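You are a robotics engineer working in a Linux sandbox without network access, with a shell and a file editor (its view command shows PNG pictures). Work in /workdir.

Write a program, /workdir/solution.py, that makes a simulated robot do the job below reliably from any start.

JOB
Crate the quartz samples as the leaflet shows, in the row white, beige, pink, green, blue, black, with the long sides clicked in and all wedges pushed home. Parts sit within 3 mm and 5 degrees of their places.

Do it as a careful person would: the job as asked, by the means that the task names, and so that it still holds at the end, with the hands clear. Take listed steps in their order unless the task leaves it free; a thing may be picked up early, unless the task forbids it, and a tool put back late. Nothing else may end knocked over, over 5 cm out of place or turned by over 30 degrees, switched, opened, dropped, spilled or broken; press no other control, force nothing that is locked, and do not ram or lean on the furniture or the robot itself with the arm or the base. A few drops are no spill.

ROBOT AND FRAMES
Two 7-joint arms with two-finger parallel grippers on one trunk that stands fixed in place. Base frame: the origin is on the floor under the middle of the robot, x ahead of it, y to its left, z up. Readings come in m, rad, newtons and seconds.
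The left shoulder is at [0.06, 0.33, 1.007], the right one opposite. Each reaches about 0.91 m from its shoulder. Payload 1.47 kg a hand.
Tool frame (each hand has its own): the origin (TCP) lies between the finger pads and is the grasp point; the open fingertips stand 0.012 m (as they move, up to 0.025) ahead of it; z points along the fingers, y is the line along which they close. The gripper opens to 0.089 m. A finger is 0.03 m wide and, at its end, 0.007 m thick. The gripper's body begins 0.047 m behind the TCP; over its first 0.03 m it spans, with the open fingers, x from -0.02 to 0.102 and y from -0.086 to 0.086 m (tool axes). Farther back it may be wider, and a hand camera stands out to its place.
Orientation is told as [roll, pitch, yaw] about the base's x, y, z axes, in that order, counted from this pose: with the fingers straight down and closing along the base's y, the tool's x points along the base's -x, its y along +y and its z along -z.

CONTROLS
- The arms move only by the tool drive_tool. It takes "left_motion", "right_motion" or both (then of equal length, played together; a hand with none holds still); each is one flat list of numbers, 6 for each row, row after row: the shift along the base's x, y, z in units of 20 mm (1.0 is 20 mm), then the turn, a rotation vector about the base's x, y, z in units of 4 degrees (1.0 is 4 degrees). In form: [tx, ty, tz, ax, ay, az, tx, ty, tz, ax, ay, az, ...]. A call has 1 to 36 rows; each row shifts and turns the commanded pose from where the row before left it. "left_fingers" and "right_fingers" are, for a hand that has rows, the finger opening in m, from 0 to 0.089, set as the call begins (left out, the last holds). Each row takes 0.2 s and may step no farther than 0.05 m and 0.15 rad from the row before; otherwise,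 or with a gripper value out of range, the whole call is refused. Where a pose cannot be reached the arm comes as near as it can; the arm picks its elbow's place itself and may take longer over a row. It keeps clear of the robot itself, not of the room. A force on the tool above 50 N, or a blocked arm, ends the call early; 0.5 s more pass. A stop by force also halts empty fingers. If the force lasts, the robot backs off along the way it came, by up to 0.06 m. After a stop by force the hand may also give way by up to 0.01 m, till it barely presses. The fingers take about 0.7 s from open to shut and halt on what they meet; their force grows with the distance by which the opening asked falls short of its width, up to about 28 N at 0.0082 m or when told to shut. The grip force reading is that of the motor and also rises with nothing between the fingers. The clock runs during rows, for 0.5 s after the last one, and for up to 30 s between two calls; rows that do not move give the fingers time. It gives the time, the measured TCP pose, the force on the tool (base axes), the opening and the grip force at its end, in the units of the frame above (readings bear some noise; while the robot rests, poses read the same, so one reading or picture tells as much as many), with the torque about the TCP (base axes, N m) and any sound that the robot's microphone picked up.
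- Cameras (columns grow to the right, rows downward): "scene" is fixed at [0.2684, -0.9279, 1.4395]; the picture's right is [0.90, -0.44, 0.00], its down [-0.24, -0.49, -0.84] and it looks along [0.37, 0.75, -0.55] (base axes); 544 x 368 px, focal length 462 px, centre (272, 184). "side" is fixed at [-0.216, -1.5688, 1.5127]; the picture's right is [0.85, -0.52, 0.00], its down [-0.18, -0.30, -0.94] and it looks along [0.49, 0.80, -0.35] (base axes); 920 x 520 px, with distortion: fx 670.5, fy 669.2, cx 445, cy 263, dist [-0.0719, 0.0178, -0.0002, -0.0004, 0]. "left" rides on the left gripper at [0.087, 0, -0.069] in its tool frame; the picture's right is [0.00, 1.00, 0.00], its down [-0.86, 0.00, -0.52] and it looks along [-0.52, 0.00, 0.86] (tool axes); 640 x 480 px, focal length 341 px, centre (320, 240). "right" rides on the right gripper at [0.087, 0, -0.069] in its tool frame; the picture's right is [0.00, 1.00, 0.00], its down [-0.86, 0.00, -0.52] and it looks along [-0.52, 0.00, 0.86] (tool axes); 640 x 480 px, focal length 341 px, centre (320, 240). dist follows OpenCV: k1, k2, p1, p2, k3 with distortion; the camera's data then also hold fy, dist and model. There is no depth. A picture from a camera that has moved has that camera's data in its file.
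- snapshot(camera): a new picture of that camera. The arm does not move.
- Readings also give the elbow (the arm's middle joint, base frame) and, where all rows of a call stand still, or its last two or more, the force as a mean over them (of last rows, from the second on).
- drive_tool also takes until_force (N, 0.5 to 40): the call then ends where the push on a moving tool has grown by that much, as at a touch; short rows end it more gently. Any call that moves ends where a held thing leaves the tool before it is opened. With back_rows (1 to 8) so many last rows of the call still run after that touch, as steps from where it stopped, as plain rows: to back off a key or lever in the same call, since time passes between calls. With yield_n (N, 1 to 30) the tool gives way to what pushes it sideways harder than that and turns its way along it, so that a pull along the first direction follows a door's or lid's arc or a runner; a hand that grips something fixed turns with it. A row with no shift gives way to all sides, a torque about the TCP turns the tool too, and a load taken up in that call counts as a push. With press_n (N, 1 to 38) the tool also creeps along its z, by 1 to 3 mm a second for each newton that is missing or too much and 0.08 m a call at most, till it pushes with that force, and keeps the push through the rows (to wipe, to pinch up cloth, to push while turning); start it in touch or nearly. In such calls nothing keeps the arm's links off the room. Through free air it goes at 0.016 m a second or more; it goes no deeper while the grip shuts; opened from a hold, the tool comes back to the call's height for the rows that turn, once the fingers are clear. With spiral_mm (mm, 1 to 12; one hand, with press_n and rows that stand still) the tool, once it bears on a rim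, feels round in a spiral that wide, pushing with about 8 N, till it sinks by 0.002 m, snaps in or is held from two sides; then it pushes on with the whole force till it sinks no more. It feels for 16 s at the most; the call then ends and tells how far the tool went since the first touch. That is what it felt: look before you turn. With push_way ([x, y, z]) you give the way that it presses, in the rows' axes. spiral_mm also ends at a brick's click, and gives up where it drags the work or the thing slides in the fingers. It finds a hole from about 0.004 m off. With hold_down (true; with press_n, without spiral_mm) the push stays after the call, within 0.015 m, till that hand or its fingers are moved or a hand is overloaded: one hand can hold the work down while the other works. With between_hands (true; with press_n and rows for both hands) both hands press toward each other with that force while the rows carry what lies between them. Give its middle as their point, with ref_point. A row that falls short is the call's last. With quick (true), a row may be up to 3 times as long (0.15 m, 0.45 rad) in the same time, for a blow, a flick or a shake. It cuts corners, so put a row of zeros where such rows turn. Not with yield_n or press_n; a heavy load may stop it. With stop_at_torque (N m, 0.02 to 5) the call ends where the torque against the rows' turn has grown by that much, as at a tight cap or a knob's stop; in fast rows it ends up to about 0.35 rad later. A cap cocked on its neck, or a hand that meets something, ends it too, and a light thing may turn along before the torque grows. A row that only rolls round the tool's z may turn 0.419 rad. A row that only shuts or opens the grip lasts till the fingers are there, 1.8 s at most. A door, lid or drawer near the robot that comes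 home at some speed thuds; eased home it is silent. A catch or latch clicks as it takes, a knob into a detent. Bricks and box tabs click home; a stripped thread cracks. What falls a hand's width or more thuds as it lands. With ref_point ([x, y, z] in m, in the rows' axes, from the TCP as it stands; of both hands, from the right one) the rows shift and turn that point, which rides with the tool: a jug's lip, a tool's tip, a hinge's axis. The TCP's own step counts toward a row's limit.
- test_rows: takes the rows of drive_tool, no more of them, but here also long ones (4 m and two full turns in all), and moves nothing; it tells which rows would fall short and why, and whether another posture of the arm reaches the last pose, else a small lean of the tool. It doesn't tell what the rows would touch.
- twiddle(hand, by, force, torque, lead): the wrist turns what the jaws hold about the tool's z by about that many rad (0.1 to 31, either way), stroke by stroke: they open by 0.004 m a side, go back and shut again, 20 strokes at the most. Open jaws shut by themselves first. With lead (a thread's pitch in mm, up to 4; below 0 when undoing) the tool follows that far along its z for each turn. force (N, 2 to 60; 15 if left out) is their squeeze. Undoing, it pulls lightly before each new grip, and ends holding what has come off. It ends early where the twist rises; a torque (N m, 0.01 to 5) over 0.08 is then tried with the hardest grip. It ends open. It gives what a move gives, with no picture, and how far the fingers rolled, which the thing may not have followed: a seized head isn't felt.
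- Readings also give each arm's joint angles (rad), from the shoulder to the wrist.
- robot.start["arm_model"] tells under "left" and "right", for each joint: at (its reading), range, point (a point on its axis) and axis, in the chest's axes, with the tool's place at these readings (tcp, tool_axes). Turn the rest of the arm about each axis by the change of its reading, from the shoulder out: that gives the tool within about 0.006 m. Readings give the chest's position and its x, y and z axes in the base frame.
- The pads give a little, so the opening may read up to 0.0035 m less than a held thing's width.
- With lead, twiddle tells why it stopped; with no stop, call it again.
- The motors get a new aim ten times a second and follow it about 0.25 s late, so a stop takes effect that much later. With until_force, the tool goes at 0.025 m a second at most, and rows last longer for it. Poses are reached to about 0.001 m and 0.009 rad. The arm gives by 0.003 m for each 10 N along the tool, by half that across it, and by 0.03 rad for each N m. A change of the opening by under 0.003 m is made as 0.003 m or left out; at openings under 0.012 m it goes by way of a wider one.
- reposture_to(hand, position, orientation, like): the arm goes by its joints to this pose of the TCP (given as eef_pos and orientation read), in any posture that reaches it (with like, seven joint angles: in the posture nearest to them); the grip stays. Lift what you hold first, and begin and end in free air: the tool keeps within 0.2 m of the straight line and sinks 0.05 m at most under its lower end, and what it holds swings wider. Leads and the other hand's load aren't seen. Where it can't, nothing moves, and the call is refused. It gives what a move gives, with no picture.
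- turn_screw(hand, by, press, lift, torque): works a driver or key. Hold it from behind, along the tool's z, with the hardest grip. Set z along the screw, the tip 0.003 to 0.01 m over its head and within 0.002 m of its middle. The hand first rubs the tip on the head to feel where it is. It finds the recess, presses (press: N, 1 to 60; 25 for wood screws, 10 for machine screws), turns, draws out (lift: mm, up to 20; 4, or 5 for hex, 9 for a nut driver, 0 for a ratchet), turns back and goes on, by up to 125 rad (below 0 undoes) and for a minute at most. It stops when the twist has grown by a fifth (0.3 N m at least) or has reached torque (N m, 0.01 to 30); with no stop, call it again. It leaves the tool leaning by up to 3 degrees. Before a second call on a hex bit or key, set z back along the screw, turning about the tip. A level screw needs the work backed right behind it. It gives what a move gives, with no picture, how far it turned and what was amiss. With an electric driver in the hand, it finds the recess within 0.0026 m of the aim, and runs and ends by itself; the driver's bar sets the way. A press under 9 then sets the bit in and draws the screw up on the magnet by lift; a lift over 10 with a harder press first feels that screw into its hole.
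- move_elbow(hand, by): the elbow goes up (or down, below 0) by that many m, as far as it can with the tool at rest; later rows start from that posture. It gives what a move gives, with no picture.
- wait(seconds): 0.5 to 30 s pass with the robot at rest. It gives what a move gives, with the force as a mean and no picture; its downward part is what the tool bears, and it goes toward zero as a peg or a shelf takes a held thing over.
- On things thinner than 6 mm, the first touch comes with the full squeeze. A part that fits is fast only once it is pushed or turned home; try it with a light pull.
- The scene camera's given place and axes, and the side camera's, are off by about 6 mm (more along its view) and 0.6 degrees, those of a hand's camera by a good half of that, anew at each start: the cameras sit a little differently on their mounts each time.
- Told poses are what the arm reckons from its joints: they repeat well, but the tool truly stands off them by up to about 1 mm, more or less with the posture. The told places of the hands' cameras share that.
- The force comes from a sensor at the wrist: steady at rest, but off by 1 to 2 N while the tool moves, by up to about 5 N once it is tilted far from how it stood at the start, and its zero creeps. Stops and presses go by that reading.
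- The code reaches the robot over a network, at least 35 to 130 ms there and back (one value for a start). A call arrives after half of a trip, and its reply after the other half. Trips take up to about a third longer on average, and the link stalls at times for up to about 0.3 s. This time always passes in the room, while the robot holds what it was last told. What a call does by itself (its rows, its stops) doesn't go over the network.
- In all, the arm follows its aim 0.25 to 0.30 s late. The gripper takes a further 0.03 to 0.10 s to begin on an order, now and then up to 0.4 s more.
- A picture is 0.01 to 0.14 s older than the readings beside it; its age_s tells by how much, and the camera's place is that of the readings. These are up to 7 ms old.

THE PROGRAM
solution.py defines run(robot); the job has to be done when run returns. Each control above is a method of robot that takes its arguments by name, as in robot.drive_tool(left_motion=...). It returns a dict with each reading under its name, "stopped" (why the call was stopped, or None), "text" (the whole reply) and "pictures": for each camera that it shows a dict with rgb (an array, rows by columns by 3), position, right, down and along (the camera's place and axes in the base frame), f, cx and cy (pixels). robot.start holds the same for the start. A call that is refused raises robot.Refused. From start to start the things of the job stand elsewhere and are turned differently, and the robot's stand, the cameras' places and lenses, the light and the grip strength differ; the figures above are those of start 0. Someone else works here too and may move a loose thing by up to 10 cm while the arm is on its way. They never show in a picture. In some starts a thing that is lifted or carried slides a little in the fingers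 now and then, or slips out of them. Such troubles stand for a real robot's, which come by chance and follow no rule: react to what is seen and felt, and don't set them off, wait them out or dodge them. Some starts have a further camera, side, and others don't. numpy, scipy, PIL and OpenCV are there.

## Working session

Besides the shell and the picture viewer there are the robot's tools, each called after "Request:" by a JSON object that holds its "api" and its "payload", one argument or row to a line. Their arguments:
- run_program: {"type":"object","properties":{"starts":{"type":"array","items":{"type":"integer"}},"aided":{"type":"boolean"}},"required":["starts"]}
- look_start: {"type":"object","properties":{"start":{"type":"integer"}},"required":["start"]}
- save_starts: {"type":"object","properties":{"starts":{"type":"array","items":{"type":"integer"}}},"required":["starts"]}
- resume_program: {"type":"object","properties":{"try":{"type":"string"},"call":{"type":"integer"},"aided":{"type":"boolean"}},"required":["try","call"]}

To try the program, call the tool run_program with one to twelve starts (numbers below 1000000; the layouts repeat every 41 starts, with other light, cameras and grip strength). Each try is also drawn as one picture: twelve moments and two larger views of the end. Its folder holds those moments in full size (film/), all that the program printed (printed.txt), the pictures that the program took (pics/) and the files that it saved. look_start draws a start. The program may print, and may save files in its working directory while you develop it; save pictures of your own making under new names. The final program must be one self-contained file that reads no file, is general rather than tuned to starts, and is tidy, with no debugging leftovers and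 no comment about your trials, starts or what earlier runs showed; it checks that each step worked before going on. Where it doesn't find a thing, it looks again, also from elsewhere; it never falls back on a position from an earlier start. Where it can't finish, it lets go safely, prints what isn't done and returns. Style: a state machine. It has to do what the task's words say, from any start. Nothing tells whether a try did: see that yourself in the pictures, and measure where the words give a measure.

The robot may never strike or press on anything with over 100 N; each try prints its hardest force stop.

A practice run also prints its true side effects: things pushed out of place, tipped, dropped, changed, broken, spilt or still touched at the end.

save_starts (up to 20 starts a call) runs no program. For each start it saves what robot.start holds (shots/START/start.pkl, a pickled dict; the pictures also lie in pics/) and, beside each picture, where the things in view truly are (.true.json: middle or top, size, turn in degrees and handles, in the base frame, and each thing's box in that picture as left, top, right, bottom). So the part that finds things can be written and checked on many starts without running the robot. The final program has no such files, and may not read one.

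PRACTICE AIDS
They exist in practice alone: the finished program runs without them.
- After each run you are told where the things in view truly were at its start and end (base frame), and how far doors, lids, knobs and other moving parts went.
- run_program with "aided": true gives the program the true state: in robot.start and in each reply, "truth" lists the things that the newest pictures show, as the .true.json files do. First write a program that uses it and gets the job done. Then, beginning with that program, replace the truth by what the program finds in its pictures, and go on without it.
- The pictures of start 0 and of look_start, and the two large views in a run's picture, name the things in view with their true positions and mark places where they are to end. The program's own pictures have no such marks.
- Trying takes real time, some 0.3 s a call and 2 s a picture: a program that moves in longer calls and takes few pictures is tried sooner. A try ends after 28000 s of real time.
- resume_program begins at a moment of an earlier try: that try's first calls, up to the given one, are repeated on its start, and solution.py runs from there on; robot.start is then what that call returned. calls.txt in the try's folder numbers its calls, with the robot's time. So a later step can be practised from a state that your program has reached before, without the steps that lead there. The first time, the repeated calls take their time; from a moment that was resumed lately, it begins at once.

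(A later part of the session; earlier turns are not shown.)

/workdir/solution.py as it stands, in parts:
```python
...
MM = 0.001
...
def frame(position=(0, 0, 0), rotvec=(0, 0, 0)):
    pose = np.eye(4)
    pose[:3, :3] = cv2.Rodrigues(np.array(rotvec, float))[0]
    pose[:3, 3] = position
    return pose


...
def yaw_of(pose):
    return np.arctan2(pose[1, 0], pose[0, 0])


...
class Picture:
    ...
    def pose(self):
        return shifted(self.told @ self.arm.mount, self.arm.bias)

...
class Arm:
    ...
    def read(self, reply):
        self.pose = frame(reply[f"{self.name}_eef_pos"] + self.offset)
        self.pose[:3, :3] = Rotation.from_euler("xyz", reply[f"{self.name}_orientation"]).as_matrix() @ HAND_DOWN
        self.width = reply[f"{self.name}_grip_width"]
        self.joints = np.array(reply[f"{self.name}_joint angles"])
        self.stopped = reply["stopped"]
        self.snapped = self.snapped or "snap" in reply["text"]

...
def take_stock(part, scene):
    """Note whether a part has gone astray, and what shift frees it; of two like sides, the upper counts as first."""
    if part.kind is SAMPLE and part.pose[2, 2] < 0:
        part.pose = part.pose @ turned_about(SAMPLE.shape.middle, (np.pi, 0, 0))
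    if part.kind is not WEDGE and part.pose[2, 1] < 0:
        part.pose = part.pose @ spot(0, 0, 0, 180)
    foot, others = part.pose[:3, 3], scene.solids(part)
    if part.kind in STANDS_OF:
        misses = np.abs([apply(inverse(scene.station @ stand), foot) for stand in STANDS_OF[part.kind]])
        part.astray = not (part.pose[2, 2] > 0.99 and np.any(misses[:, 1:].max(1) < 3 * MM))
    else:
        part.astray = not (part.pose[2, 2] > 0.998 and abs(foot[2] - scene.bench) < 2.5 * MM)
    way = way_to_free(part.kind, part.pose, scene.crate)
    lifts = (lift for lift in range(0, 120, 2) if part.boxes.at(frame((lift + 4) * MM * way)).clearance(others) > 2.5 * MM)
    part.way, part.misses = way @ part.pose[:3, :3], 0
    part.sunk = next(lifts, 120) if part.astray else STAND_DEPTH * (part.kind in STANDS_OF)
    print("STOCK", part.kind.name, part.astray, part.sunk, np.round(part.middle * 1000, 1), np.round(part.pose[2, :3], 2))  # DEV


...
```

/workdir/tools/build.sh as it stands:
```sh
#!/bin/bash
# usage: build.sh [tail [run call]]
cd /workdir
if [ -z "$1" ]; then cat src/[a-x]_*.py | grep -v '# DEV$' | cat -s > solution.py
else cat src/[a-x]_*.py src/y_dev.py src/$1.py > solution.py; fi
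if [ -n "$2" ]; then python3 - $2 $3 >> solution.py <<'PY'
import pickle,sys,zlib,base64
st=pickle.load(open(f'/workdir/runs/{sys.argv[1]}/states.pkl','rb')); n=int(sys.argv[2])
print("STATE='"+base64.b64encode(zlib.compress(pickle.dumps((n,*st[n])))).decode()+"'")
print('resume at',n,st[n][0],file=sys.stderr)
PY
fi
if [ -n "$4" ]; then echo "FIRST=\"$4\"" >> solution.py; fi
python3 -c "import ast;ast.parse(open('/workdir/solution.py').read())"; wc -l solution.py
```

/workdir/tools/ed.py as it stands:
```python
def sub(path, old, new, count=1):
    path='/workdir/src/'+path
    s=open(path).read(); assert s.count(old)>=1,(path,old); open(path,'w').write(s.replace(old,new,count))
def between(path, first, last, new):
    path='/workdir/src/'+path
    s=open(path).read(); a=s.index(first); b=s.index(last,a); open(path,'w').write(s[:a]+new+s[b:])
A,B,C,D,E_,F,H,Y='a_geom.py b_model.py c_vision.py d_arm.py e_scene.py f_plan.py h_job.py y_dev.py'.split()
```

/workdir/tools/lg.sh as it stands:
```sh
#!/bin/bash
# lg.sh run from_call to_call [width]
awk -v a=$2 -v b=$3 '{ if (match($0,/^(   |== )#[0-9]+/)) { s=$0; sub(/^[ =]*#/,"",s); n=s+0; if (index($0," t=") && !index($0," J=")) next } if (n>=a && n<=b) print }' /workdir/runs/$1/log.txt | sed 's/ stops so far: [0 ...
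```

View /workdir/runs/030_start83/film.png

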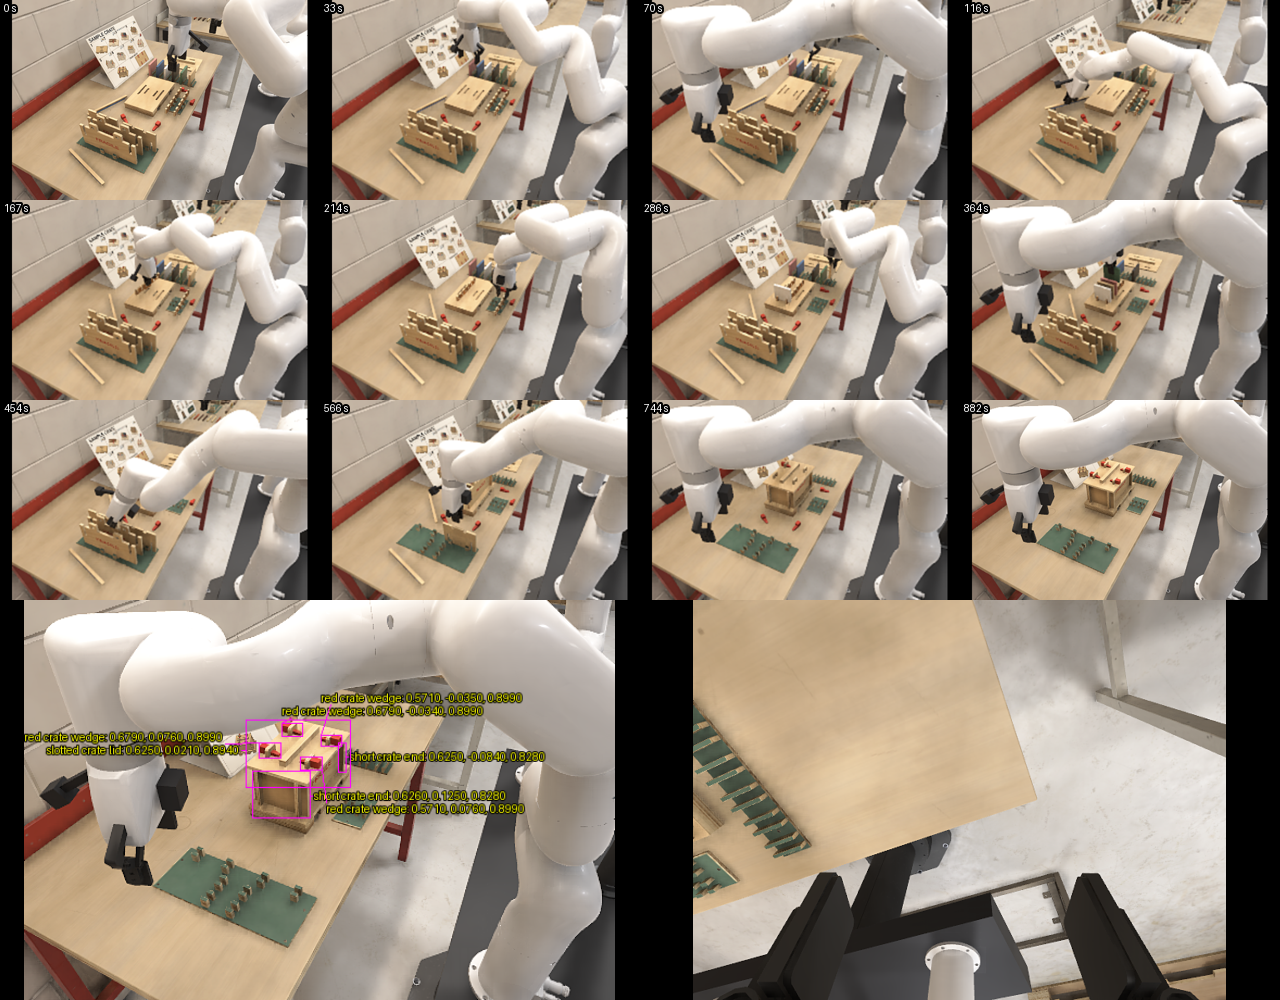

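```bash
cd /workdir; tools/lg.sh 030_start83 222 256 | cut -c1-220
```

```text
   #222 t=523 l8 force=4 [684.1 330.4 862.8] F=[0.2, -0.3, 0.1] w=32.3  T=[0.04, 0.02, 0.0] J=[  3  26  -3 105   3  33  -2]
   #223 t=525 l3 fingers=0.0 [683.9 330.4 862.3] F=[0.5, -0.5, 0.0] w=9.2  T=[0.05, 0.02, 0.02] J=[  3  26  -3 106   3  33  -2]
   #224 t=528 l11 force=20 [683.6 330.6 910.2] F=[0.4, -0.5, -0.9] w=8.8  T=[0.08, 0.06, 0.0] J=[  3  22  -4 103   3  39  -2]
-- carry 224
   #225 t=534 l25  [ 620.5  -84.5 1022.3] F=[0.5, -0.1, -0.6] w=8.8  T=[0.02, 0.07, -0.01] J=[ 36  38   6  59 -14  72  43]
   fit crate [ 0.9  0.7 -0.1 -0.  -0.  -0.1] share 0.65 n 534 doubt [0.1 0.1 0.2 0.  0.  0. ] crate-station [ 1.   0.4  0.2 -0.2]
   fit hand 1 0.61 71 slid 0.62 72 [-0.1 -0.1  0.1 -0.   0.1  0. ] 
   fit part [-0.   0.1 -0.1  0.  -0.  -0. ] share 0.61 n 71 doubt [0.1 0.1 0.2 0.1 0.1 0.2]
-- lower 226
   #227 t=539 l34 force=6 [620.8 -84.3 940.2] F=[1.0, -1.7, -2.7] w=9.2 row 23 : FORCE T=[0.06, -0.03, 0.17] J=[ 36  38   5  72 -16  58
   at [-0.1 -0.4 47.4  0.  -0.1 -0. ]
   fit crate [-0.3  0.2  0.5 -0.  -0.   0. ] share 0.63 n 290 doubt [0.1 0.1 0.2 0.  0.  0.1] crate-station [ 0.6  0.6  0.7 -0.2]
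   fit hand 1 0.53 71 slid 0.64 72 [-0.2 -0.2 -0.6 -0.  -0.   0. ] 
   #229 t=544 r19  [ 590.9 -188.6  964. ] F=[0.1, -0.2, -0.2] w=17.7  T=[0.04, 0.02, 0.02] J=[  7  11 -10 119  71  63  39]
   #230 t=546 r2 fingers=0.089 [ 590.9 -188.7  964.1] F=[0.0, -0.1, -0.3] w=88.7  T=[0.04, 0.01, 0.01] J=[  7  11 -10 119  71  63  39]
   #232 t=550 r19  [ 551.7 -560.7 1071.5] F=[-0.1, 0.2, -0.2] w=88.7  T=[-0.03, 0.0, -0.01] J=[ -6  12 -23  87   6  80  -6]
   fit crate across [-1.1 -1.4 -0.6  0.  -0.   0.1] share 0.59 n 236 doubt [0.4 0.3 0.2 0.  0.  0.2] crate-station [-0.4 -0.7  0.1 -0.1
   fit hand 2 0.4 213 slid 0.49 202 [ 1.2 -0.3 -2.1  0.   0.7 -0. ] ACROSS
   SLID 232 right end
   fit part [ 2.   0.3  2.4  0.  -0.7  0. ] share 0.49 n 202 doubt [0.1 0.1 0.1 0.1 0.1 0.1]
   at [ 2.2 -0.3 49.4  0.  -0.8 -0. ]
peck 232 right end 49.4
   #233 t=552 l3  [620.7 -84.1 950.3] F=[0.0, -0.5, -0.4] w=9.2  T=[0.07, 0.08, 0.01] J=[ 36  37   5  71 -15  60  45]
   #234 t=557 l18 force=6 [620.8 -83.9 892.5] F=[1.8, -2.9, 2.9] w=9.2  T=[0.06, -0.09, 0.12] J=[ 36  40   5  76 -16  53  47]
   at [ 1.6  0.1 -0.2  0.  -0.6  0.4]
   at [ 1.6  0.1 -0.2  0.  -0.6  0.4]
-- release 234
   #235 t=559 l3 fingers=0.015 [620.8 -83.9 892.5] F=[0.3, -0.4, 0.2] w=15.3  T=[0.07, 0.05, 0.01] J=[ 36  40   5  76 -16  52  47]
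   #236 t=561 l7  [603.4 -83.1 946.9] F=[0.9, -0.5, 0.1] w=15.3  T=[0.09, 0.13, 0.01] J=[ 36  34   5  76 -15  58  47]
-- check 236
   fit crate [ 0.2 -0.2 -0.3 -0.  -0.   0. ] share 0.64 n 531 doubt [0.1 0.1 0.1 0.  0.  0. ] crate-station [ 0.8  0.5  0.5 -0.2]
   fit part [-0.6 -0.  -0.6 -0.   0.2  0.1] share 0.80 n 123 doubt [0.3 0.5 0.4 0.6 0.4 0.1]
-- choose 237
== #237 left end: left tilt0 lean0 tw0 x0 z114 open33 cost0.7
   #238 t=566 l22  [515.2 330.  919.7] F=[0.8, -0.4, 0.2] w=15.3  T=[0.07, 0.11, 0.0] J=[  7   1  -7 124   0  55  -1]
   #239 t=568 l2 fingers=0.033 [515.2 330.  919.8] F=[0.8, -0.4, 0.2] w=33.3  T=[0.07, 0.12, -0.01] J=[  7   1  -7 124   0  55  -1]
   fit part [-2.1 -0.5  0.2 -0.  -0.  -0.1] share 0.77 n 128 doubt [0.2 0.4 0.3 0.4 0.  0.1]
-- grip 240
   #241 t=569 l3  [511.7 331.  899.7] F=[0.8, -0.3, 0.3] w=33.3  T=[0.05, 0.12, -0.01] J=[  7   1  -7 127   0  52  -1]
   #242 t=571 l8 force=4 [511.9 330.4 859.7] F=[0.3, -0.2, 0.1] w=33.3  T=[0.05, 0.05, -0.01] J=[  7   5  -7 130   1  45  -1]
   #243 t=573 l3 fingers=0.0 [511.9 330.4 859.9] F=[0.1, -0.4, 0.4] w=8.8  T=[0.06, 0.03, 0.0] J=[  7   5  -7 130   1  45  -1]
   #244 t=575 l11 force=20 [511.4 330.  907.8] F=[0.5, -0.2, -0.8] w=8.8  T=[0.03, 0.07, -0.01] J=[  7   1  -7 127   0  53   0]
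-- carry 244
   #245 t=579 l16  [ 627.2  125.  1020. ] F=[0.4, -0.7, -0.7] w=8.8  T=[0.11, 0.05, -0.01] J=[18 26  2 73 -1 81 20]
   fit crate [-1.7 -0.3 -0.1 -0.  -0.   0. ] share 0.67 n 655 doubt [0.1 0.1 0.1 0.  0.  0. ] crate-station [-0.9  0.2  0.3 -0.2]
   fit hand 1 0.68 69 slid 0.68 71 [-0.1 -0.  -0.3 -0.   0.1  0. ] 
   fit part [-0.1  0.   0.1  0.   0.  -0. ] share 0.68 n 69 doubt [0.1 0.1 0.2 0.1 0.1 0.2]
-- lower 246
   #247 t=585 l35 force=6 [625.4 125.  940. ] F=[0.6, -0.7, 0.2] w=8.8 row 24 : FORCE T=[0.1, 0.09, 0.07] J=[18 27  2 85 -1 68 20]
   at [-0.   0.2 50.   0.   0.  -0.2]
   fit crate [-0.1  0.3 -0.2 -0.  -0.   0.2] share 0.62 n 329 doubt [0.1 0.1 0.2 0.  0.  0.1] crate-station [-1.   0.5  0.1 -0. ]
   fit hand 1 0.7 70 slid 0.69 71 [ 0.1 -0.2  0.1  0.   0.1  0.1] 
   #249 t=591 r22  [574.8  33.  971.9] F=[-0.3, -0.3, -0.4] w=88.7  T=[0.06, -0.03, -0.02] J=[ 23  12  10 116  86  23  62]
   #251 t=596 r22  [ 551.9 -560.2 1071.6] F=[0.1, 0.2, -0.8] w=88.7  T=[-0.02, 0.03, -0.01] J=[ -8  11 -20  87   5  79  -6]
   fit crate across [ 0.2  0.8 -0.2  0.  -0.  -0.2] share 0.61 n 272 doubt [0.1 0.2 0.1 0.  0.  0.1] crate-station [-0.8  1.3 -0.1 -0.3
   fit hand 2 0.54 225 slid 0.61 214 [ 0.1 -0.1 -0.2  0.  -0.5  0. ] ACROSS
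      kept 251 left end
   fit part [ 0.1  0.2 -0.1  0.  -0.  -0.1] share 0.54 n 225 doubt [0.1 0.1 0.1 0.1 0.1 0.1]
   at [ 0.5  0.1 50.1  0.  -0.  -0.4]
peck 251 left end 50.1
   #252 t=598 l3  [625.3 125.1 947.9] F=[0.6, -0.7, -0.6] w=8.8  T=[0.12, 0.08, -0.02] J=[18 27  3 85 -1 69 20]
   #253 t=602 l17 force=6 [625.2 125.1 889.8] F=[0.8, -1.4, 0.7] w=9.2 row 17 : FORCE T=[0.09, -0.02, 0.05] J=[18 29  2 90 -1 61 21]
   at [ 0.3  0.2 -0.2  0.  -0.   0.1]
   at [ 0.3  0.2 -0.2  0.  -0.   0.1]
-- release 253
   #254 t=603 l3 fingers=0.015 [624.9 126.  889.8] F=[0.6, -0.3, -0.2] w=15.3  T=[0.05, 0.08, 0.0] J=[18 29  2 90 -1 61 20]
   #255 t=605 l6  [625.  125.8 950.1] F=[0.3, -0.4, 0.2] w=15.3  T=[0.07, 0.05, -0.02] J=[18 26  2 84 -1 69 20]
-- check 255
   fit crate [ 0.1  0.1 -0.  -0.  -0.  -0.1] share 0.65 n 559 doubt [0.1 0.  0.1 0.  0.  0. ] crate-station [-0.9  0.5  0.1 -0.2]
   fit part [-0.1 -0.1 -0.1 -0.1  0.1  0. ] share 0.79 n 128 doubt [0.5 0.5 0.5 0.6 0.4 0.1]
-- choose 256
== #256 far batten: left tilt16 lean0 tw0 x16 z30 open36 cost1.4
```

```bash
cd /workdir; cat > /tmp/e.py <<'EOF'
exec(open('/workdir/tools/ed.py').read())
sub(E_,"""        part.astray = not (part.pose[2, 2] > 0.998 and abs(foot[2] - scene.bench) < 2.5 * MM)
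""","""        part.astray = not (part.pose[2, 2] > 0.997 and abs(foot[2] - scene.bench) < 2.5 * MM)
        if not part.astray:
            part.pose = frame((*foot[:2], scene.bench), (0, 0, yaw_of(part.pose)))
""")
EOF
python3 /tmp/e.py; grep -n "choose" runs/030_start83/log.txt | tr '\n' ' '; tools/build.sh z_drop 030_start83 256; echo 'DROPS={12:0.5,13:1.0,14:0.6,15:1.0,16:0.5,17:0.85,18:0.25}; UNTIL=20' >> solution.py
```

```text
84:-- choose 53 131:-- choose 78 156:-- choose 91 182:-- choose 105 208:-- choose 119 241:-- choose 138 273:-- choose 156 304:-- choose 173 329:-- choose 186 361:-- choose 202 391:-- choose 217 430:-- choose 237 468:-- choose 256 493:-- choose 269 518:-- choose 282 543:-- choose 295 577:-- choose 315 611:-- choose 335 639:-- choose 351 2587 solution.pyresume at 256 choose
```

Request:
{"api": "resume_program", "payload": {
  "try": "030_start83",
  "call": 256
}}

```text
start 83: the program ran to its end; ended at 1676 s after 360 calls; force stops 0; side effects: none; picture: runs/031_start83/film.png
truly, at the start (base frame, m): notched comb middle [0.45, 0.02, 0.766], turned -90.0 degrees; short crate end middle [0.512, 0.33, 0.798], turned 0.0 degrees; padded batten middle [0.65, 0.51, 0.747], turned 164.0 degrees; notched comb middle [0.494, 0.02, 0.766], turned -90.0 degrees; short crate end middle [0.688, 0.33, 0.798], turned 0.0 degrees; padded batten middle [0.787, 0.181, 0.747], turned 67.0 degrees; white quartz sample middle [0.625, -0.195, 0.786], turned -90.0 degrees; beige quartz sample middle [0.475, -0.195, 0.786], turned -90.0 degrees; pink quartz sample middle [0.725, -0.195, 0.786], turned -90.0 degrees; green quartz sample middle [0.525, -0.195, 0.786], turned -90.0 degrees; blue quartz sample middle [0.675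, -0.195, 0.786], turned -90.0 degrees; black quartz sample middle [0.575, -0.195, 0.786], turned -90.0 degrees; slotted crate lid middle [0.613, -0.396, 0.753], turned -177.0 degrees; red crate wedge middle [0.41, -0.037, 0.75], turned 178.0 degrees; red crate wedge middle [0.657, 0.229, 0.75], turned 60.0 degrees; red crate wedge middle [0.502, 0.205, 0.75], turned -8.0 degrees
truly, at the end (base frame, m): notched comb middle [0.599, 0.021, 0.785], turned -91.0 degrees; short crate end middle [0.625, 0.125, 0.828], turned 0.0 degrees; notched comb middle [0.651, 0.02, 0.785], turned 90.0 degrees; short crate end middle [0.625, -0.084, 0.828], turned 0.0 degrees; padded batten middle [0.651, 0.022, 0.872], turned -90.0 degrees; white quartz sample middle [0.626, 0.103, 0.824], turned 179.0 degrees; beige quartz sample middle [0.626, 0.07, 0.824], turned -1.0 degrees; pink quartz sample middle [0.626, 0.037, 0.824], turned 179.0 degrees; green quartz sample middle [0.625, 0.004, 0.824], turned 0.0 degrees; blue quartz sample middle [0.626, -0.029, 0.824], turned -1.0 degrees; black quartz sample middle [0.626, -0.062, 0.824], turned 0.0 degrees; slotted crate lid middle [0.626, 0.02, 0.894], turned -90.0 degrees; red crate wedge middle [0.737, -0.04, 0.75], turned 11.0 degrees; red crate wedge middle [0.679, 0.076, 0.899], turned 90.0 degrees; red crate wedge middle [0.571, -0.034, 0.899], turned -91.0 degrees; red crate wedge middle [0.571, 0.076, 0.899], turned -90.0 degrees
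DROP 264 far batten 0.5 [724. 140. 948.]
Trouble in carry: the batten has left the fingers
   ^ 267
   #268 t=627 l6 force=10 [ 732.3  126.8 1071.2] F=[0.6, 0.1, -0.1] w=0.0 left hand out of reach, approached as far as the arm can: row 6 (row 6: the arm is stretched; short by 0.011 m and 0.0 rad)
STOCK batten False 0 [731.6 150.6 747.4] [0. 0. 1.]
== #302 fetch batten: left tilt20 lean0 tw0 x-43 z34 open36 cost3.2
STOCK batten False 0 [755.2 189.3 747.4] [0. 0. 1.]
DROP 336 lid 0.6 [ 616. -199.  944.]
Trouble in carry: the lid has left the fingers
   ^ 339
STOCK lid True 4 [ 623.3 -197.7  811.1] [-0.48  0.2  -0.85]
== #355 SHOVE fetch lid fetch-astray w0: right tilt169 lean-21 tw0 x-147 z49 open24 cost2.0
STOCK lid True 2 [ 606.3 -233.   774.9] [0.09 0.13 0.99]
== #379 lid fetch-astray w17: right tilt8 lean0 tw0 x-2 z37 open41 cost0.4
   fit hand 2 0.55 420 slid 0.6 420 [-1.   0.7 -0.7 -0.1 -0.1  0.1] ACROSS
DROP 413 far right wedge 1.0 [730. -35. 909.]
   #414 t=1088 r2 fingers=0.022 [735.8 -36.3 942.9] F=[0.1, 0.3, -0.5] w=22.1 heard: thud
Trouble in carry: the wedge has left the fingers
   ^ 416
   #417 t=1093 r6 force=10 [ 733.8  -36.5 1037.9] F=[0.0, 0.5, -1.1] w=0.0 right hand out of reach, approached as far as the arm can: row 6 (row 6: the arm is stretched; short by 0.011 m and 0.0 rad)
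STOCK wedge False 0 [735.8 -40.  749.9] [0. 0. 1.]
   fit hand 2 0.46 126 slid 0.54 126 [ 0.9 -0.2 -0.3  0.  -0.2  0. ] ACROSS
   fit hand 2 0.47 111 slid 0.5 104 [-0.2 -0.2 -0.3  0.  -1.2 -0. ] ACROSS
Trouble in rescue: there is no way to take up the wedge
   ^ 498
STOCK wedge False 0 [735.9 -40.1 749.9] [0. 0. 1.]
Trouble in rescue: there is no way to take up the wedge
   ^ 522
STOCK wedge False 0 [735.9 -40.7 749.9] [0. 0. 1.]
Trouble in rescue: there is no way to take up the wedge
   ^ 545
STOCK wedge False 0 [735.7 -39.7 749.9] [0. 0. 1.]
Trouble in rescue: there is no way to take up the wedge
   ^ 568
STOCK wedge False 0 [736.  -39.9 749.9] [0. 0. 1.]
Trouble in rescue: there is no way to take up the wedge
   ^ 592
STOCK wedge False 0 [735.8 -40.5 749.9] [0. 0. 1.]
Trouble in rescue: there is no way to take up the wedge
   ^ 615
Not done: far right wedge.
real 993.0757467746735
```

View /workdir/runs/031_start83/film.png

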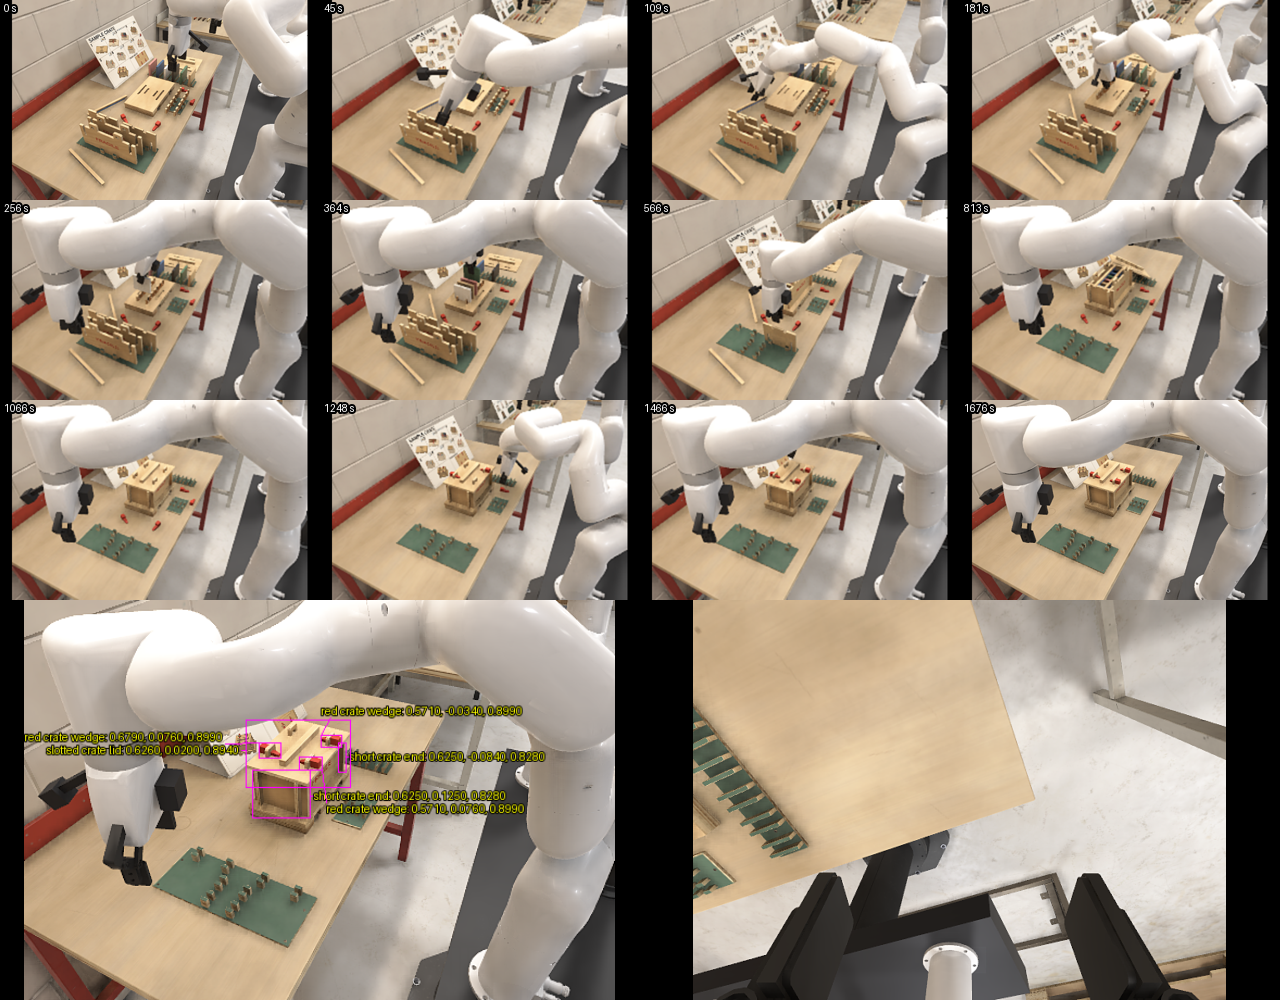

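```bash
cd /workdir; cat src/b_model.py
```

```text
# --------------------------------------------------------------------------
# The kit.  A part's x runs along it, y through its thickness, z up from its foot.
# --------------------------------------------------------------------------

class Shape:
    """Points along a part's edges and on its faces, for vision, and boxes that fill it."""

    def __init__(self, edges, spans):
        rows = []
        for start, end, normals in edges:
            count = max(2, round(1.3 * np.sqrt(np.linalg.norm(end - start))))
            for share in (np.arange(count) + 0.8) / (count + 0.6):
                rows.append([(start + share * (end - start)) * MM, unit(end - start), *normals])
        rows = np.array(rows)
        self.points, self.tangents, self.normals = rows[:, 0], rows[:, 1], rows[:, 2:]
        self.boxes = Boxes.of(spans)
        self.low = (self.boxes.centres - self.boxes.halves).min(0)
        self.high = (self.boxes.centres + self.boxes.halves).max(0)
        self.middle = (self.low + self.high) / 2
        self.corners = np.array(list(itertools.product(*zip(self.low, self.high))))
        spots = np.array([np.roll((side, u, v), axis) for axis in range(3) for side in (-1, 1)
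                          for u in (-0.55, 0, 0.55) for v in (-0.55, 0, 0.55)])
        self.skin = self.boxes.centres[:, None] + spots * self.boxes.halves[:, None]


class Assembly(Shape):
    """Several shapes, each at its pose, as one."""

    def __init__(self, members):
        self.points = np.concatenate([apply(pose, shape.points) for shape, pose in members])
        self.tangents = np.concatenate([shape.tangents @ pose[:3, :3].T for shape, pose in members])
        self.normals = np.concatenate([shape.normals @ pose[:3, :3].T for shape, pose in members])
        self.boxes = Boxes.joined(shape.boxes.at(pose) for shape, pose in members)
        self.middle = self.points.mean(0)


def prism(loop, low, high, axes="xzy", hole=False):
    """Edges of an outline drawn in the first two axes and raised along the third."""
    loop = np.array(loop, float)
    area = np.sum(loop[:, 0] * np.roll(loop[:, 1], -1) - loop[:, 1] * np.roll(loop[:, 0], -1))
    if (area < 0) != hole:
        loop = loop[::-1]
    basis = np.eye(3)[["xyz".index(name) for name in axes]]
    corners = loop @ basis[:2]
    runs = np.roll(loop, -1, 0) - loop
    walls = unit(np.c_[runs[:, 1], -runs[:, 0]]) @ basis[:2]
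    edges = []
    for k, corner in enumerate(corners):
        after = corners[(k + 1) % len(corners)]
        if np.linalg.norm(after - corner) > 4:
            edges.append((corner + low * basis[2], after + low * basis[2], (walls[k], -basis[2])))
            edges.append((corner + high * basis[2], after + high * basis[2], (walls[k], basis[2])))
        if high - low > 4:
            edges.append((corner + low * basis[2], corner + high * basis[2], (walls[k], walls[k - 1])))
    return edges


def oblong(u, v, width, height):
    return [(u + a * width / 2, v + b * height / 2) for a, b in ((-1, -1), (1, -1), (1, 1), (-1, 1))]


def mirrored(half):
    return half + [(-u, v) for u, v in reversed(half)]


def notch(middle, width, floor, mouth, bevel):
    """A bevelled cut in an outline, in order of falling x."""
    right, left, brim = middle + width / 2, middle - width / 2, mouth + np.sign(floor - mouth) * bevel
    return [(right + bevel, mouth), (right, brim), (right, floor), (left, floor), (left, brim), (left - bevel, mouth)]


def block(x0, x1, y0, y1, z0, z1):
    return prism([(x0, y0), (x1, y0), (x1, y1), (x0, y1)], z0, z1, "xyz")


def plate(spans, half=4.5):
    """Boxes for both halves of a plate, from x0, x1, z0, z1 of one half."""
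    return [(side * x0, side * x1, -half, half, z0, z1) for x0, x1, z0, z1 in spans
            for side in ((1,) if x0 == -x1 else (1, -1))]


def comb_shape():
    half = [(25, 0), (25, 11), (98, 11), (98, 41)]
    for middle in (82.5, 49.5, 16.5):
        half += notch(middle, 13.2, 19, 41, 1.5)
    spans = [(-25, 25, 0, 11), (-98, 98, 11, 19), (-9.9, 9.9, 19, 41), (23.1, 42.9, 19, 41),
             (56.1, 75.9, 19, 41), (89.1, 98, 19, 41)]
    return Shape(prism(mirrored(half), -4.5, 4.5), plate(spans))


def side_shape():
    half = [(45, 0), (45, 11), (125, 11), (125, 115), *notch(104.5, 10, 63, 115, 2),
            (73, 115), (73, 142), (69, 146), (41, 146), (37, 142), (37, 115)]
    edges = prism(mirrored(half), -4.5, 4.5)
    for x in (-55, 55):
        edges += prism(oblong(x, 128.8, 14.8, 11.6), -4.5, 4.5, hole=True)
    spans = [(-45, 45, 0, 11), (-125, 125, 11, 63), (-99.5, 99.5, 63, 115), (109.5, 125, 63, 115),
             (37, 73, 115, 123), (37, 47.6, 123, 134.6), (62.4, 73, 123, 134.6), (37, 73, 134.6, 146)]
    return Shape(edges, plate(spans))


def end_shape():
    half = [*notch(53.5, 10, 52, 0, 1.5)[::-1], (74, 0), (74, 104), *notch(26, 13.2, 94, 104, 1.5)]
    spans = [(-48.5, 48.5, 0, 52), (58.5, 74, 0, 52), (-74, 74, 52, 94), (-19.4, 19.4, 94, 104), (32.6, 74, 94, 104)]
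    return Shape(prism(mirrored(half), -4.5, 4.5), plate(spans))


def solid_shape(*spans):
    return Shape([edge for span in spans for edge in block(*span)], spans)


def lid_shape():
    handle = (-88, 88, -8.5, 8.5, 9, 27)
    edges = block(-122, 122, -82, 82, 0, 9) + block(*handle)
    for x, y in itertools.product((-55, 55), (-53.5, 53.5)):
        edges += prism(oblong(x, y, 37.6, 10.6), 0, 9, "xyz", hole=True)
    spans = [handle, (-122, 122, -48.2, 48.2, 0, 9)]
    for side in (-1, 1):
        spans.append((-122, 122, side * 58.8, side * 82, 0, 9))
        spans += [(x0, x1, side * 48.2, side * 58.8, 0, 9) for x0, x1 in ((-122, -73.8), (-36.2, 36.2), (73.8, 122))]
    return Shape(edges, spans)


def wedge_shape():
    head = (-11, 11, -9, 9, 0, 20)
    tongue = prism([(11, -6.5), (29, -6.5), (41, -4), (41, 4), (29, 6.5), (11, 6.5)], 0, 9.5, "xyz")
    for start, end, _ in tongue:
        for corner in (start, end):
            if corner[0] > 40:
                corner[2] = min(corner[2], 6.5)
    return Shape(block(*head) + tongue, [head, (11, 29, -6.5, 6.5, 0, 9.5), (29, 41, -5, 5, 0, 7.5)])


def base_shape():
    edges = prism(oblong(0, 0, 160, 270), 0, 0, "xyz")
    for x, length in ((-53.5, 91), (-26, 51), (26, 51), (53.5, 91)):
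        edges += prism(oblong(x, 0, 10, length), 0, 0, "xyz", hole=True)
    spans = [(-80, 80, -135, 135, -36, -11), (-21, 21, -135, 135, -11, 0)]
    for side in (-1, 1):
        spans += [(side * x0, side * x1, -135, 135, -11, 0) for x0, x1 in ((31, 48.5), (58.5, 80))]
        spans.append((-80, 80, side * 45.5, side * 135, -11, 0))
    return Shape([edge for edge in edges if edge[2][1][2] > 0], spans)


def leaflet_shape():
    """The leaflet as if it lay flat, from the middle of its lower edge."""
    edges = prism(oblong(148.5, 0, 297, 420), 0, 0, "xyz")
    return Shape([edge for edge in edges if edge[2][1][2] > 0], [(-12, 297, -210, 210, -6, 0)])


UPRIGHT, FLAT, UPSIDE_DOWN = (0, 0, 0), (90, 0, 0), (180, 0, 0)


@dataclass(eq=False)
class Kind:
    """What the hand needs to know about one kind of part (mm and degrees)."""
    name: str
    shape: Shape
    thickness: float       # between the fingers
    sunk_in: float         # travel from meeting its seat to sitting in it
    hover: float           # its height over what it passes: more than it could slide in the fingers
    holds: list            # place along the part, top and floor of the fingers' hold, and its cost
    pinches: list          # blocks by which it can be taken whichever way it lies
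    rests: tuple = (FLAT,)     # turns that lay it on each face that it can rest on, the likeliest first
    tilt: float = 48           # of the hand about the closing line, at the most
    leans: tuple = (0,)        # by which the fingers may tip the part as they shut

    def resting_poses(self):
        return [self.grounded(frame(rotvec=np.array(turn) * DEG)) for turn in self.rests]

    def grounded(self, pose):
        """The pose's turn, with the lowest corner at height zero and the middle over the origin."""
        pose = shifted(pose, -apply(pose, self.shape.middle))
        return shifted(pose, -(self.shape.boxes.at(pose).centres - self.shape.boxes.at(pose).extents())[:, 2].min() * UP)


def holds(top, floors, places, cost=0.0):
    return [(side * along, top, floor, cost + 0.4 * k + 0.3 * n) for k, floor in enumerate(floors)
            for n, along in enumerate(places) for side in ({1, -1} if along else {1})]


COMB = Kind("comb", comb_shape(), thickness=9, sunk_in=11, hover=23,
            holds=holds(41, (21, 25), (0,)) + holds(41, (21,), (33,), 1.5),
            pinches=plate([(-98, 98, 11, 41), (-10, 10, 0, 41), (-25, 25, 0, 11)]))
SAMPLE = Kind("sample", solid_shape((-45, 45, -6, 6, 0, 80)), thickness=12, sunk_in=22, hover=36,
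              holds=holds(80, (46, 53, 60), (0, 10, 20)), pinches=[(-45, 45, -6, 6, 0, 80)], leans=(0, 2, -2, 3.5, -3.5))
SIDE = Kind("long side", side_shape(), thickness=9, sunk_in=11, hover=20,
            holds=holds(115, (100.5,), (0, 10)) + holds(140, (104, 112), (55,), 2),
            pinches=plate([(-125, 125, 11, 115), (37, 73, 115, 146), (109.5, 125, 63, 115)]))
END = Kind("end", end_shape(), thickness=9, sunk_in=104, hover=26, holds=holds(104, (80, 89.5), (0,)),
           pinches=plate([(-74, 74, 0, 104), (58.5, 74, 0, 52), (-19.4, 19.4, 94, 104), (32.6, 74, 94, 104)]))
BATTEN = Kind("batten", solid_shape((-113, 113, -6, 6, 5, 15), (-98, 98, -5, 5, 0, 5)), thickness=12, sunk_in=15, hover=18,
              holds=holds(15, (2.5,), (0, 20, 32)), pinches=[(-113, 113, -6, 6, 0, 15)],
              rests=(UPRIGHT, FLAT, UPSIDE_DOWN), tilt=32)
LID = Kind("lid", lid_shape(), thickness=17, sunk_in=31, hover=20, holds=holds(27, (11,), (0, 12)),
           pinches=[(-88, 88, -8.5, 8.5, 9, 27), (-122, 122, -82, 82, 0, 9)], rests=(UPRIGHT, UPSIDE_DOWN))
WEDGE = Kind("wedge", wedge_shape(), thickness=18, sunk_in=30, hover=20,
             holds=[(x, 20, floor, cost + (floor > 2)) for x, cost in ((-7, 0), (-10, 0.5), (-13, 1.5)) for floor in (2, 8)],
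             pinches=[(-11, 11, -9, 9, 0, 20), (11, 41, -6.5, 6.5, 0, 9.5), (-11, 41, -4, 4, 0, 6.5)],
             rests=(UPRIGHT, FLAT, (-90, 0, 0), UPSIDE_DOWN, (0, -90, 0)), tilt=32)
KIT = {COMB: 2, SAMPLE: 6, SIDE: 2, END: 2, LID: 1, BATTEN: 2, WEDGE: 4}

# Holds that serve to bring a part nearer: x, y, top, floor, heading of the closing line, width, cost.
FETCHING_HOLDS = {
    LID: [(x, 0, 27, 10.5, 0, 17, (x / 25) ** 2) for x in (0, -25, 25)],
    BATTEN: [(x, 0, 15, floor, 0, 12, (x / 70) ** 2 + (floor > 2)) for x in (0, -40, 40, -75, 75, -100, 100) for floor in (1.5, 7)],
    WEDGE: [(0, 0, 20, 1.5, 0, 18, 0), (-6, 0, 20, 1.5, 0, 18, 0.5), (-12, 0, 20, 1.5, 0, 18, 2), (0, 0, 20, 7.5, 0, 18, 0.5),
            (22, 0, 9.5, 1.5, 0, 13, 1), (32, 0, 9.5, 1.5, 0, 13, 2.5), (0, 0, 20, 11, 90, 22, 0.7), (15, 0, 6.5, 1.5, 90, 52, 1.5)]}
BASE = base_shape()
LEAFLET = leaflet_shape()
LEAFLET_LEAN = frame((0, 0, 13 * MM), (0, -58 * DEG, 0))

# The samples in the order of their row, each with its colour as a share of the base's.
ROW = {"white": (0.77, 0.78, 0.87), "beige": (0.64, 0.56, 0.50), "pink": (0.69, 0.54, 0.59),
       "green": (0.39, 0.46, 0.45), "blue": (0.38, 0.44, 0.58), "black": (0.34, 0.35, 0.40)}

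BASE_REGION = (0.3, 0.95, -0.4, 0.4, 0.776)    # x0, x1, y0, y1 and the height of its top, in the base frame

# Places are given from the middle of the base's top, x away from the robot.
BENCH_Z = -36
STAND_Z = -30
STAND_DEPTH = 22
COMB_STANDS = [spot(x, 0, STAND_Z, 90) for x in (-131, -175)]
SAMPLE_STANDS = [spot(x, -215, STAND_Z, 90) for x in range(-150, 101, 50)]
SIDE_STANDS = [spot(-25, y, STAND_Z) for y in (355, 400)]
END_STANDS = [spot(x, 310, STAND_Z) for x in (63, -113)]
STANDS_OF = {COMB: COMB_STANDS, SAMPLE: SAMPLE_STANDS, SIDE: SIDE_STANDS, END: END_STANDS}
BENCH = Boxes.of([(-400, 600, -900, 900, BENCH_Z - 40, BENCH_Z), (400, 600, -900, 900, BENCH_Z, 600)])
UNSURVEYED = Boxes.of([(-300, 600, -900, 900, BENCH_Z, 130), (210, 600, -600, 160, 130, 250)])


def stand_boxes():
    sets = [Boxes.of([(x0, x1, y0, y1, BENCH_Z, STAND_Z) for x0, x1, y0, y1 in
                      ((-193, -113, -60, 60), (-170, 120, -242, -188), (-190, 140, 292, 418))])]
    for stands, (x0, x1), gap, height in ((COMB_STANDS, (9, 25), 5.3, 17), (SAMPLE_STANDS, (0, 27), 6.8, 20),
                                          (SIDE_STANDS, (23, 39), 5.3, 21), (END_STANDS, (34, 50), 5.3, 21)):
        posts = Boxes.of([(a * x0, a * x1, b * gap, b * (gap + 8), 0, height) for a in (-1, 1) for b in (-1, 1)])
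        sets += [posts.at(stand) for stand in stands]
    return Boxes.joined(sets)


STANDS = stand_boxes()


# --------------------------------------------------------------------------
# The hand and the arm
# --------------------------------------------------------------------------

HAND_DOWN = np.diag([-1.0, 1.0, -1.0])
WIDE_OPEN = 0.089
EASY_POSTURE = np.array([-25, 5, 0, 95, 0, 90, 0]) * DEG
WRIST_BEHIND, WRIST_ASIDE = 0.247, 0.076
FULL_STRETCH, FULL_ROLL, FULL_LEAN = 0.636, 152 * DEG, 66 * DEG
FOREARM_DIP = (0.3, 0.45, 0.6, 0.7), np.array([71, 61, 47, 28]) * DEG    # by distance, below the line from shoulder to wrist
CAMERA_IN_TOOL = frame((0.0866, 0, -0.0695), (0, -31.14 * DEG, 0)) @ frame(rotvec=(0, 0, np.pi / 2))


def tip_ahead(width):
    """How far the fingertips stand ahead of the TCP at an opening."""
    return np.interp(width, (0, 0.02, 0.035, 0.05, 0.07, 0.089), (0.0242, 0.0245, 0.0238, 0.0222, 0.018, 0.012))


def finger_boxes(width):
    w, tip = width / MM / 2, tip_ahead(width) / MM
    spans = [(-15, 15, w, w + 7, tip - 41, tip - 3), (-12, 12, w, w + 7, tip - 3, tip),
             (-8, 8, w + 7, w + 13, tip - 41, tip - 7), (-15, 15, w + 2, w + 19, -48, tip - 38),
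             (-9, 9, w + 19, w + 33, -60, tip - 50), (-9, 9, w + 33, min(w + 49, 86), -68, tip - 60)]
    return Boxes.of([(x0, x1, s * y0, s * y1, z0, z1) for x0, x1, y0, y1, z0, z1 in spans for s in (-1, 1)])


HAND_BODY = Boxes.of([(-23, 33, -52, 52, -85, -46), (-37, 37, -52, 52, -150, -85), (-56, -25, -17, 17, -118, -79),
                      (-40, 40, -52, 52, -285, -150)])
HAND_CAMERA = Boxes.of([(71, 111, -14, 14, -98, -60), (33, 75, -6, 6, -126, -86)])


@functools.lru_cache(64)
def hand_boxes(width):
    return Boxes.joined([finger_boxes(width), HAND_BODY, HAND_CAMERA])
```

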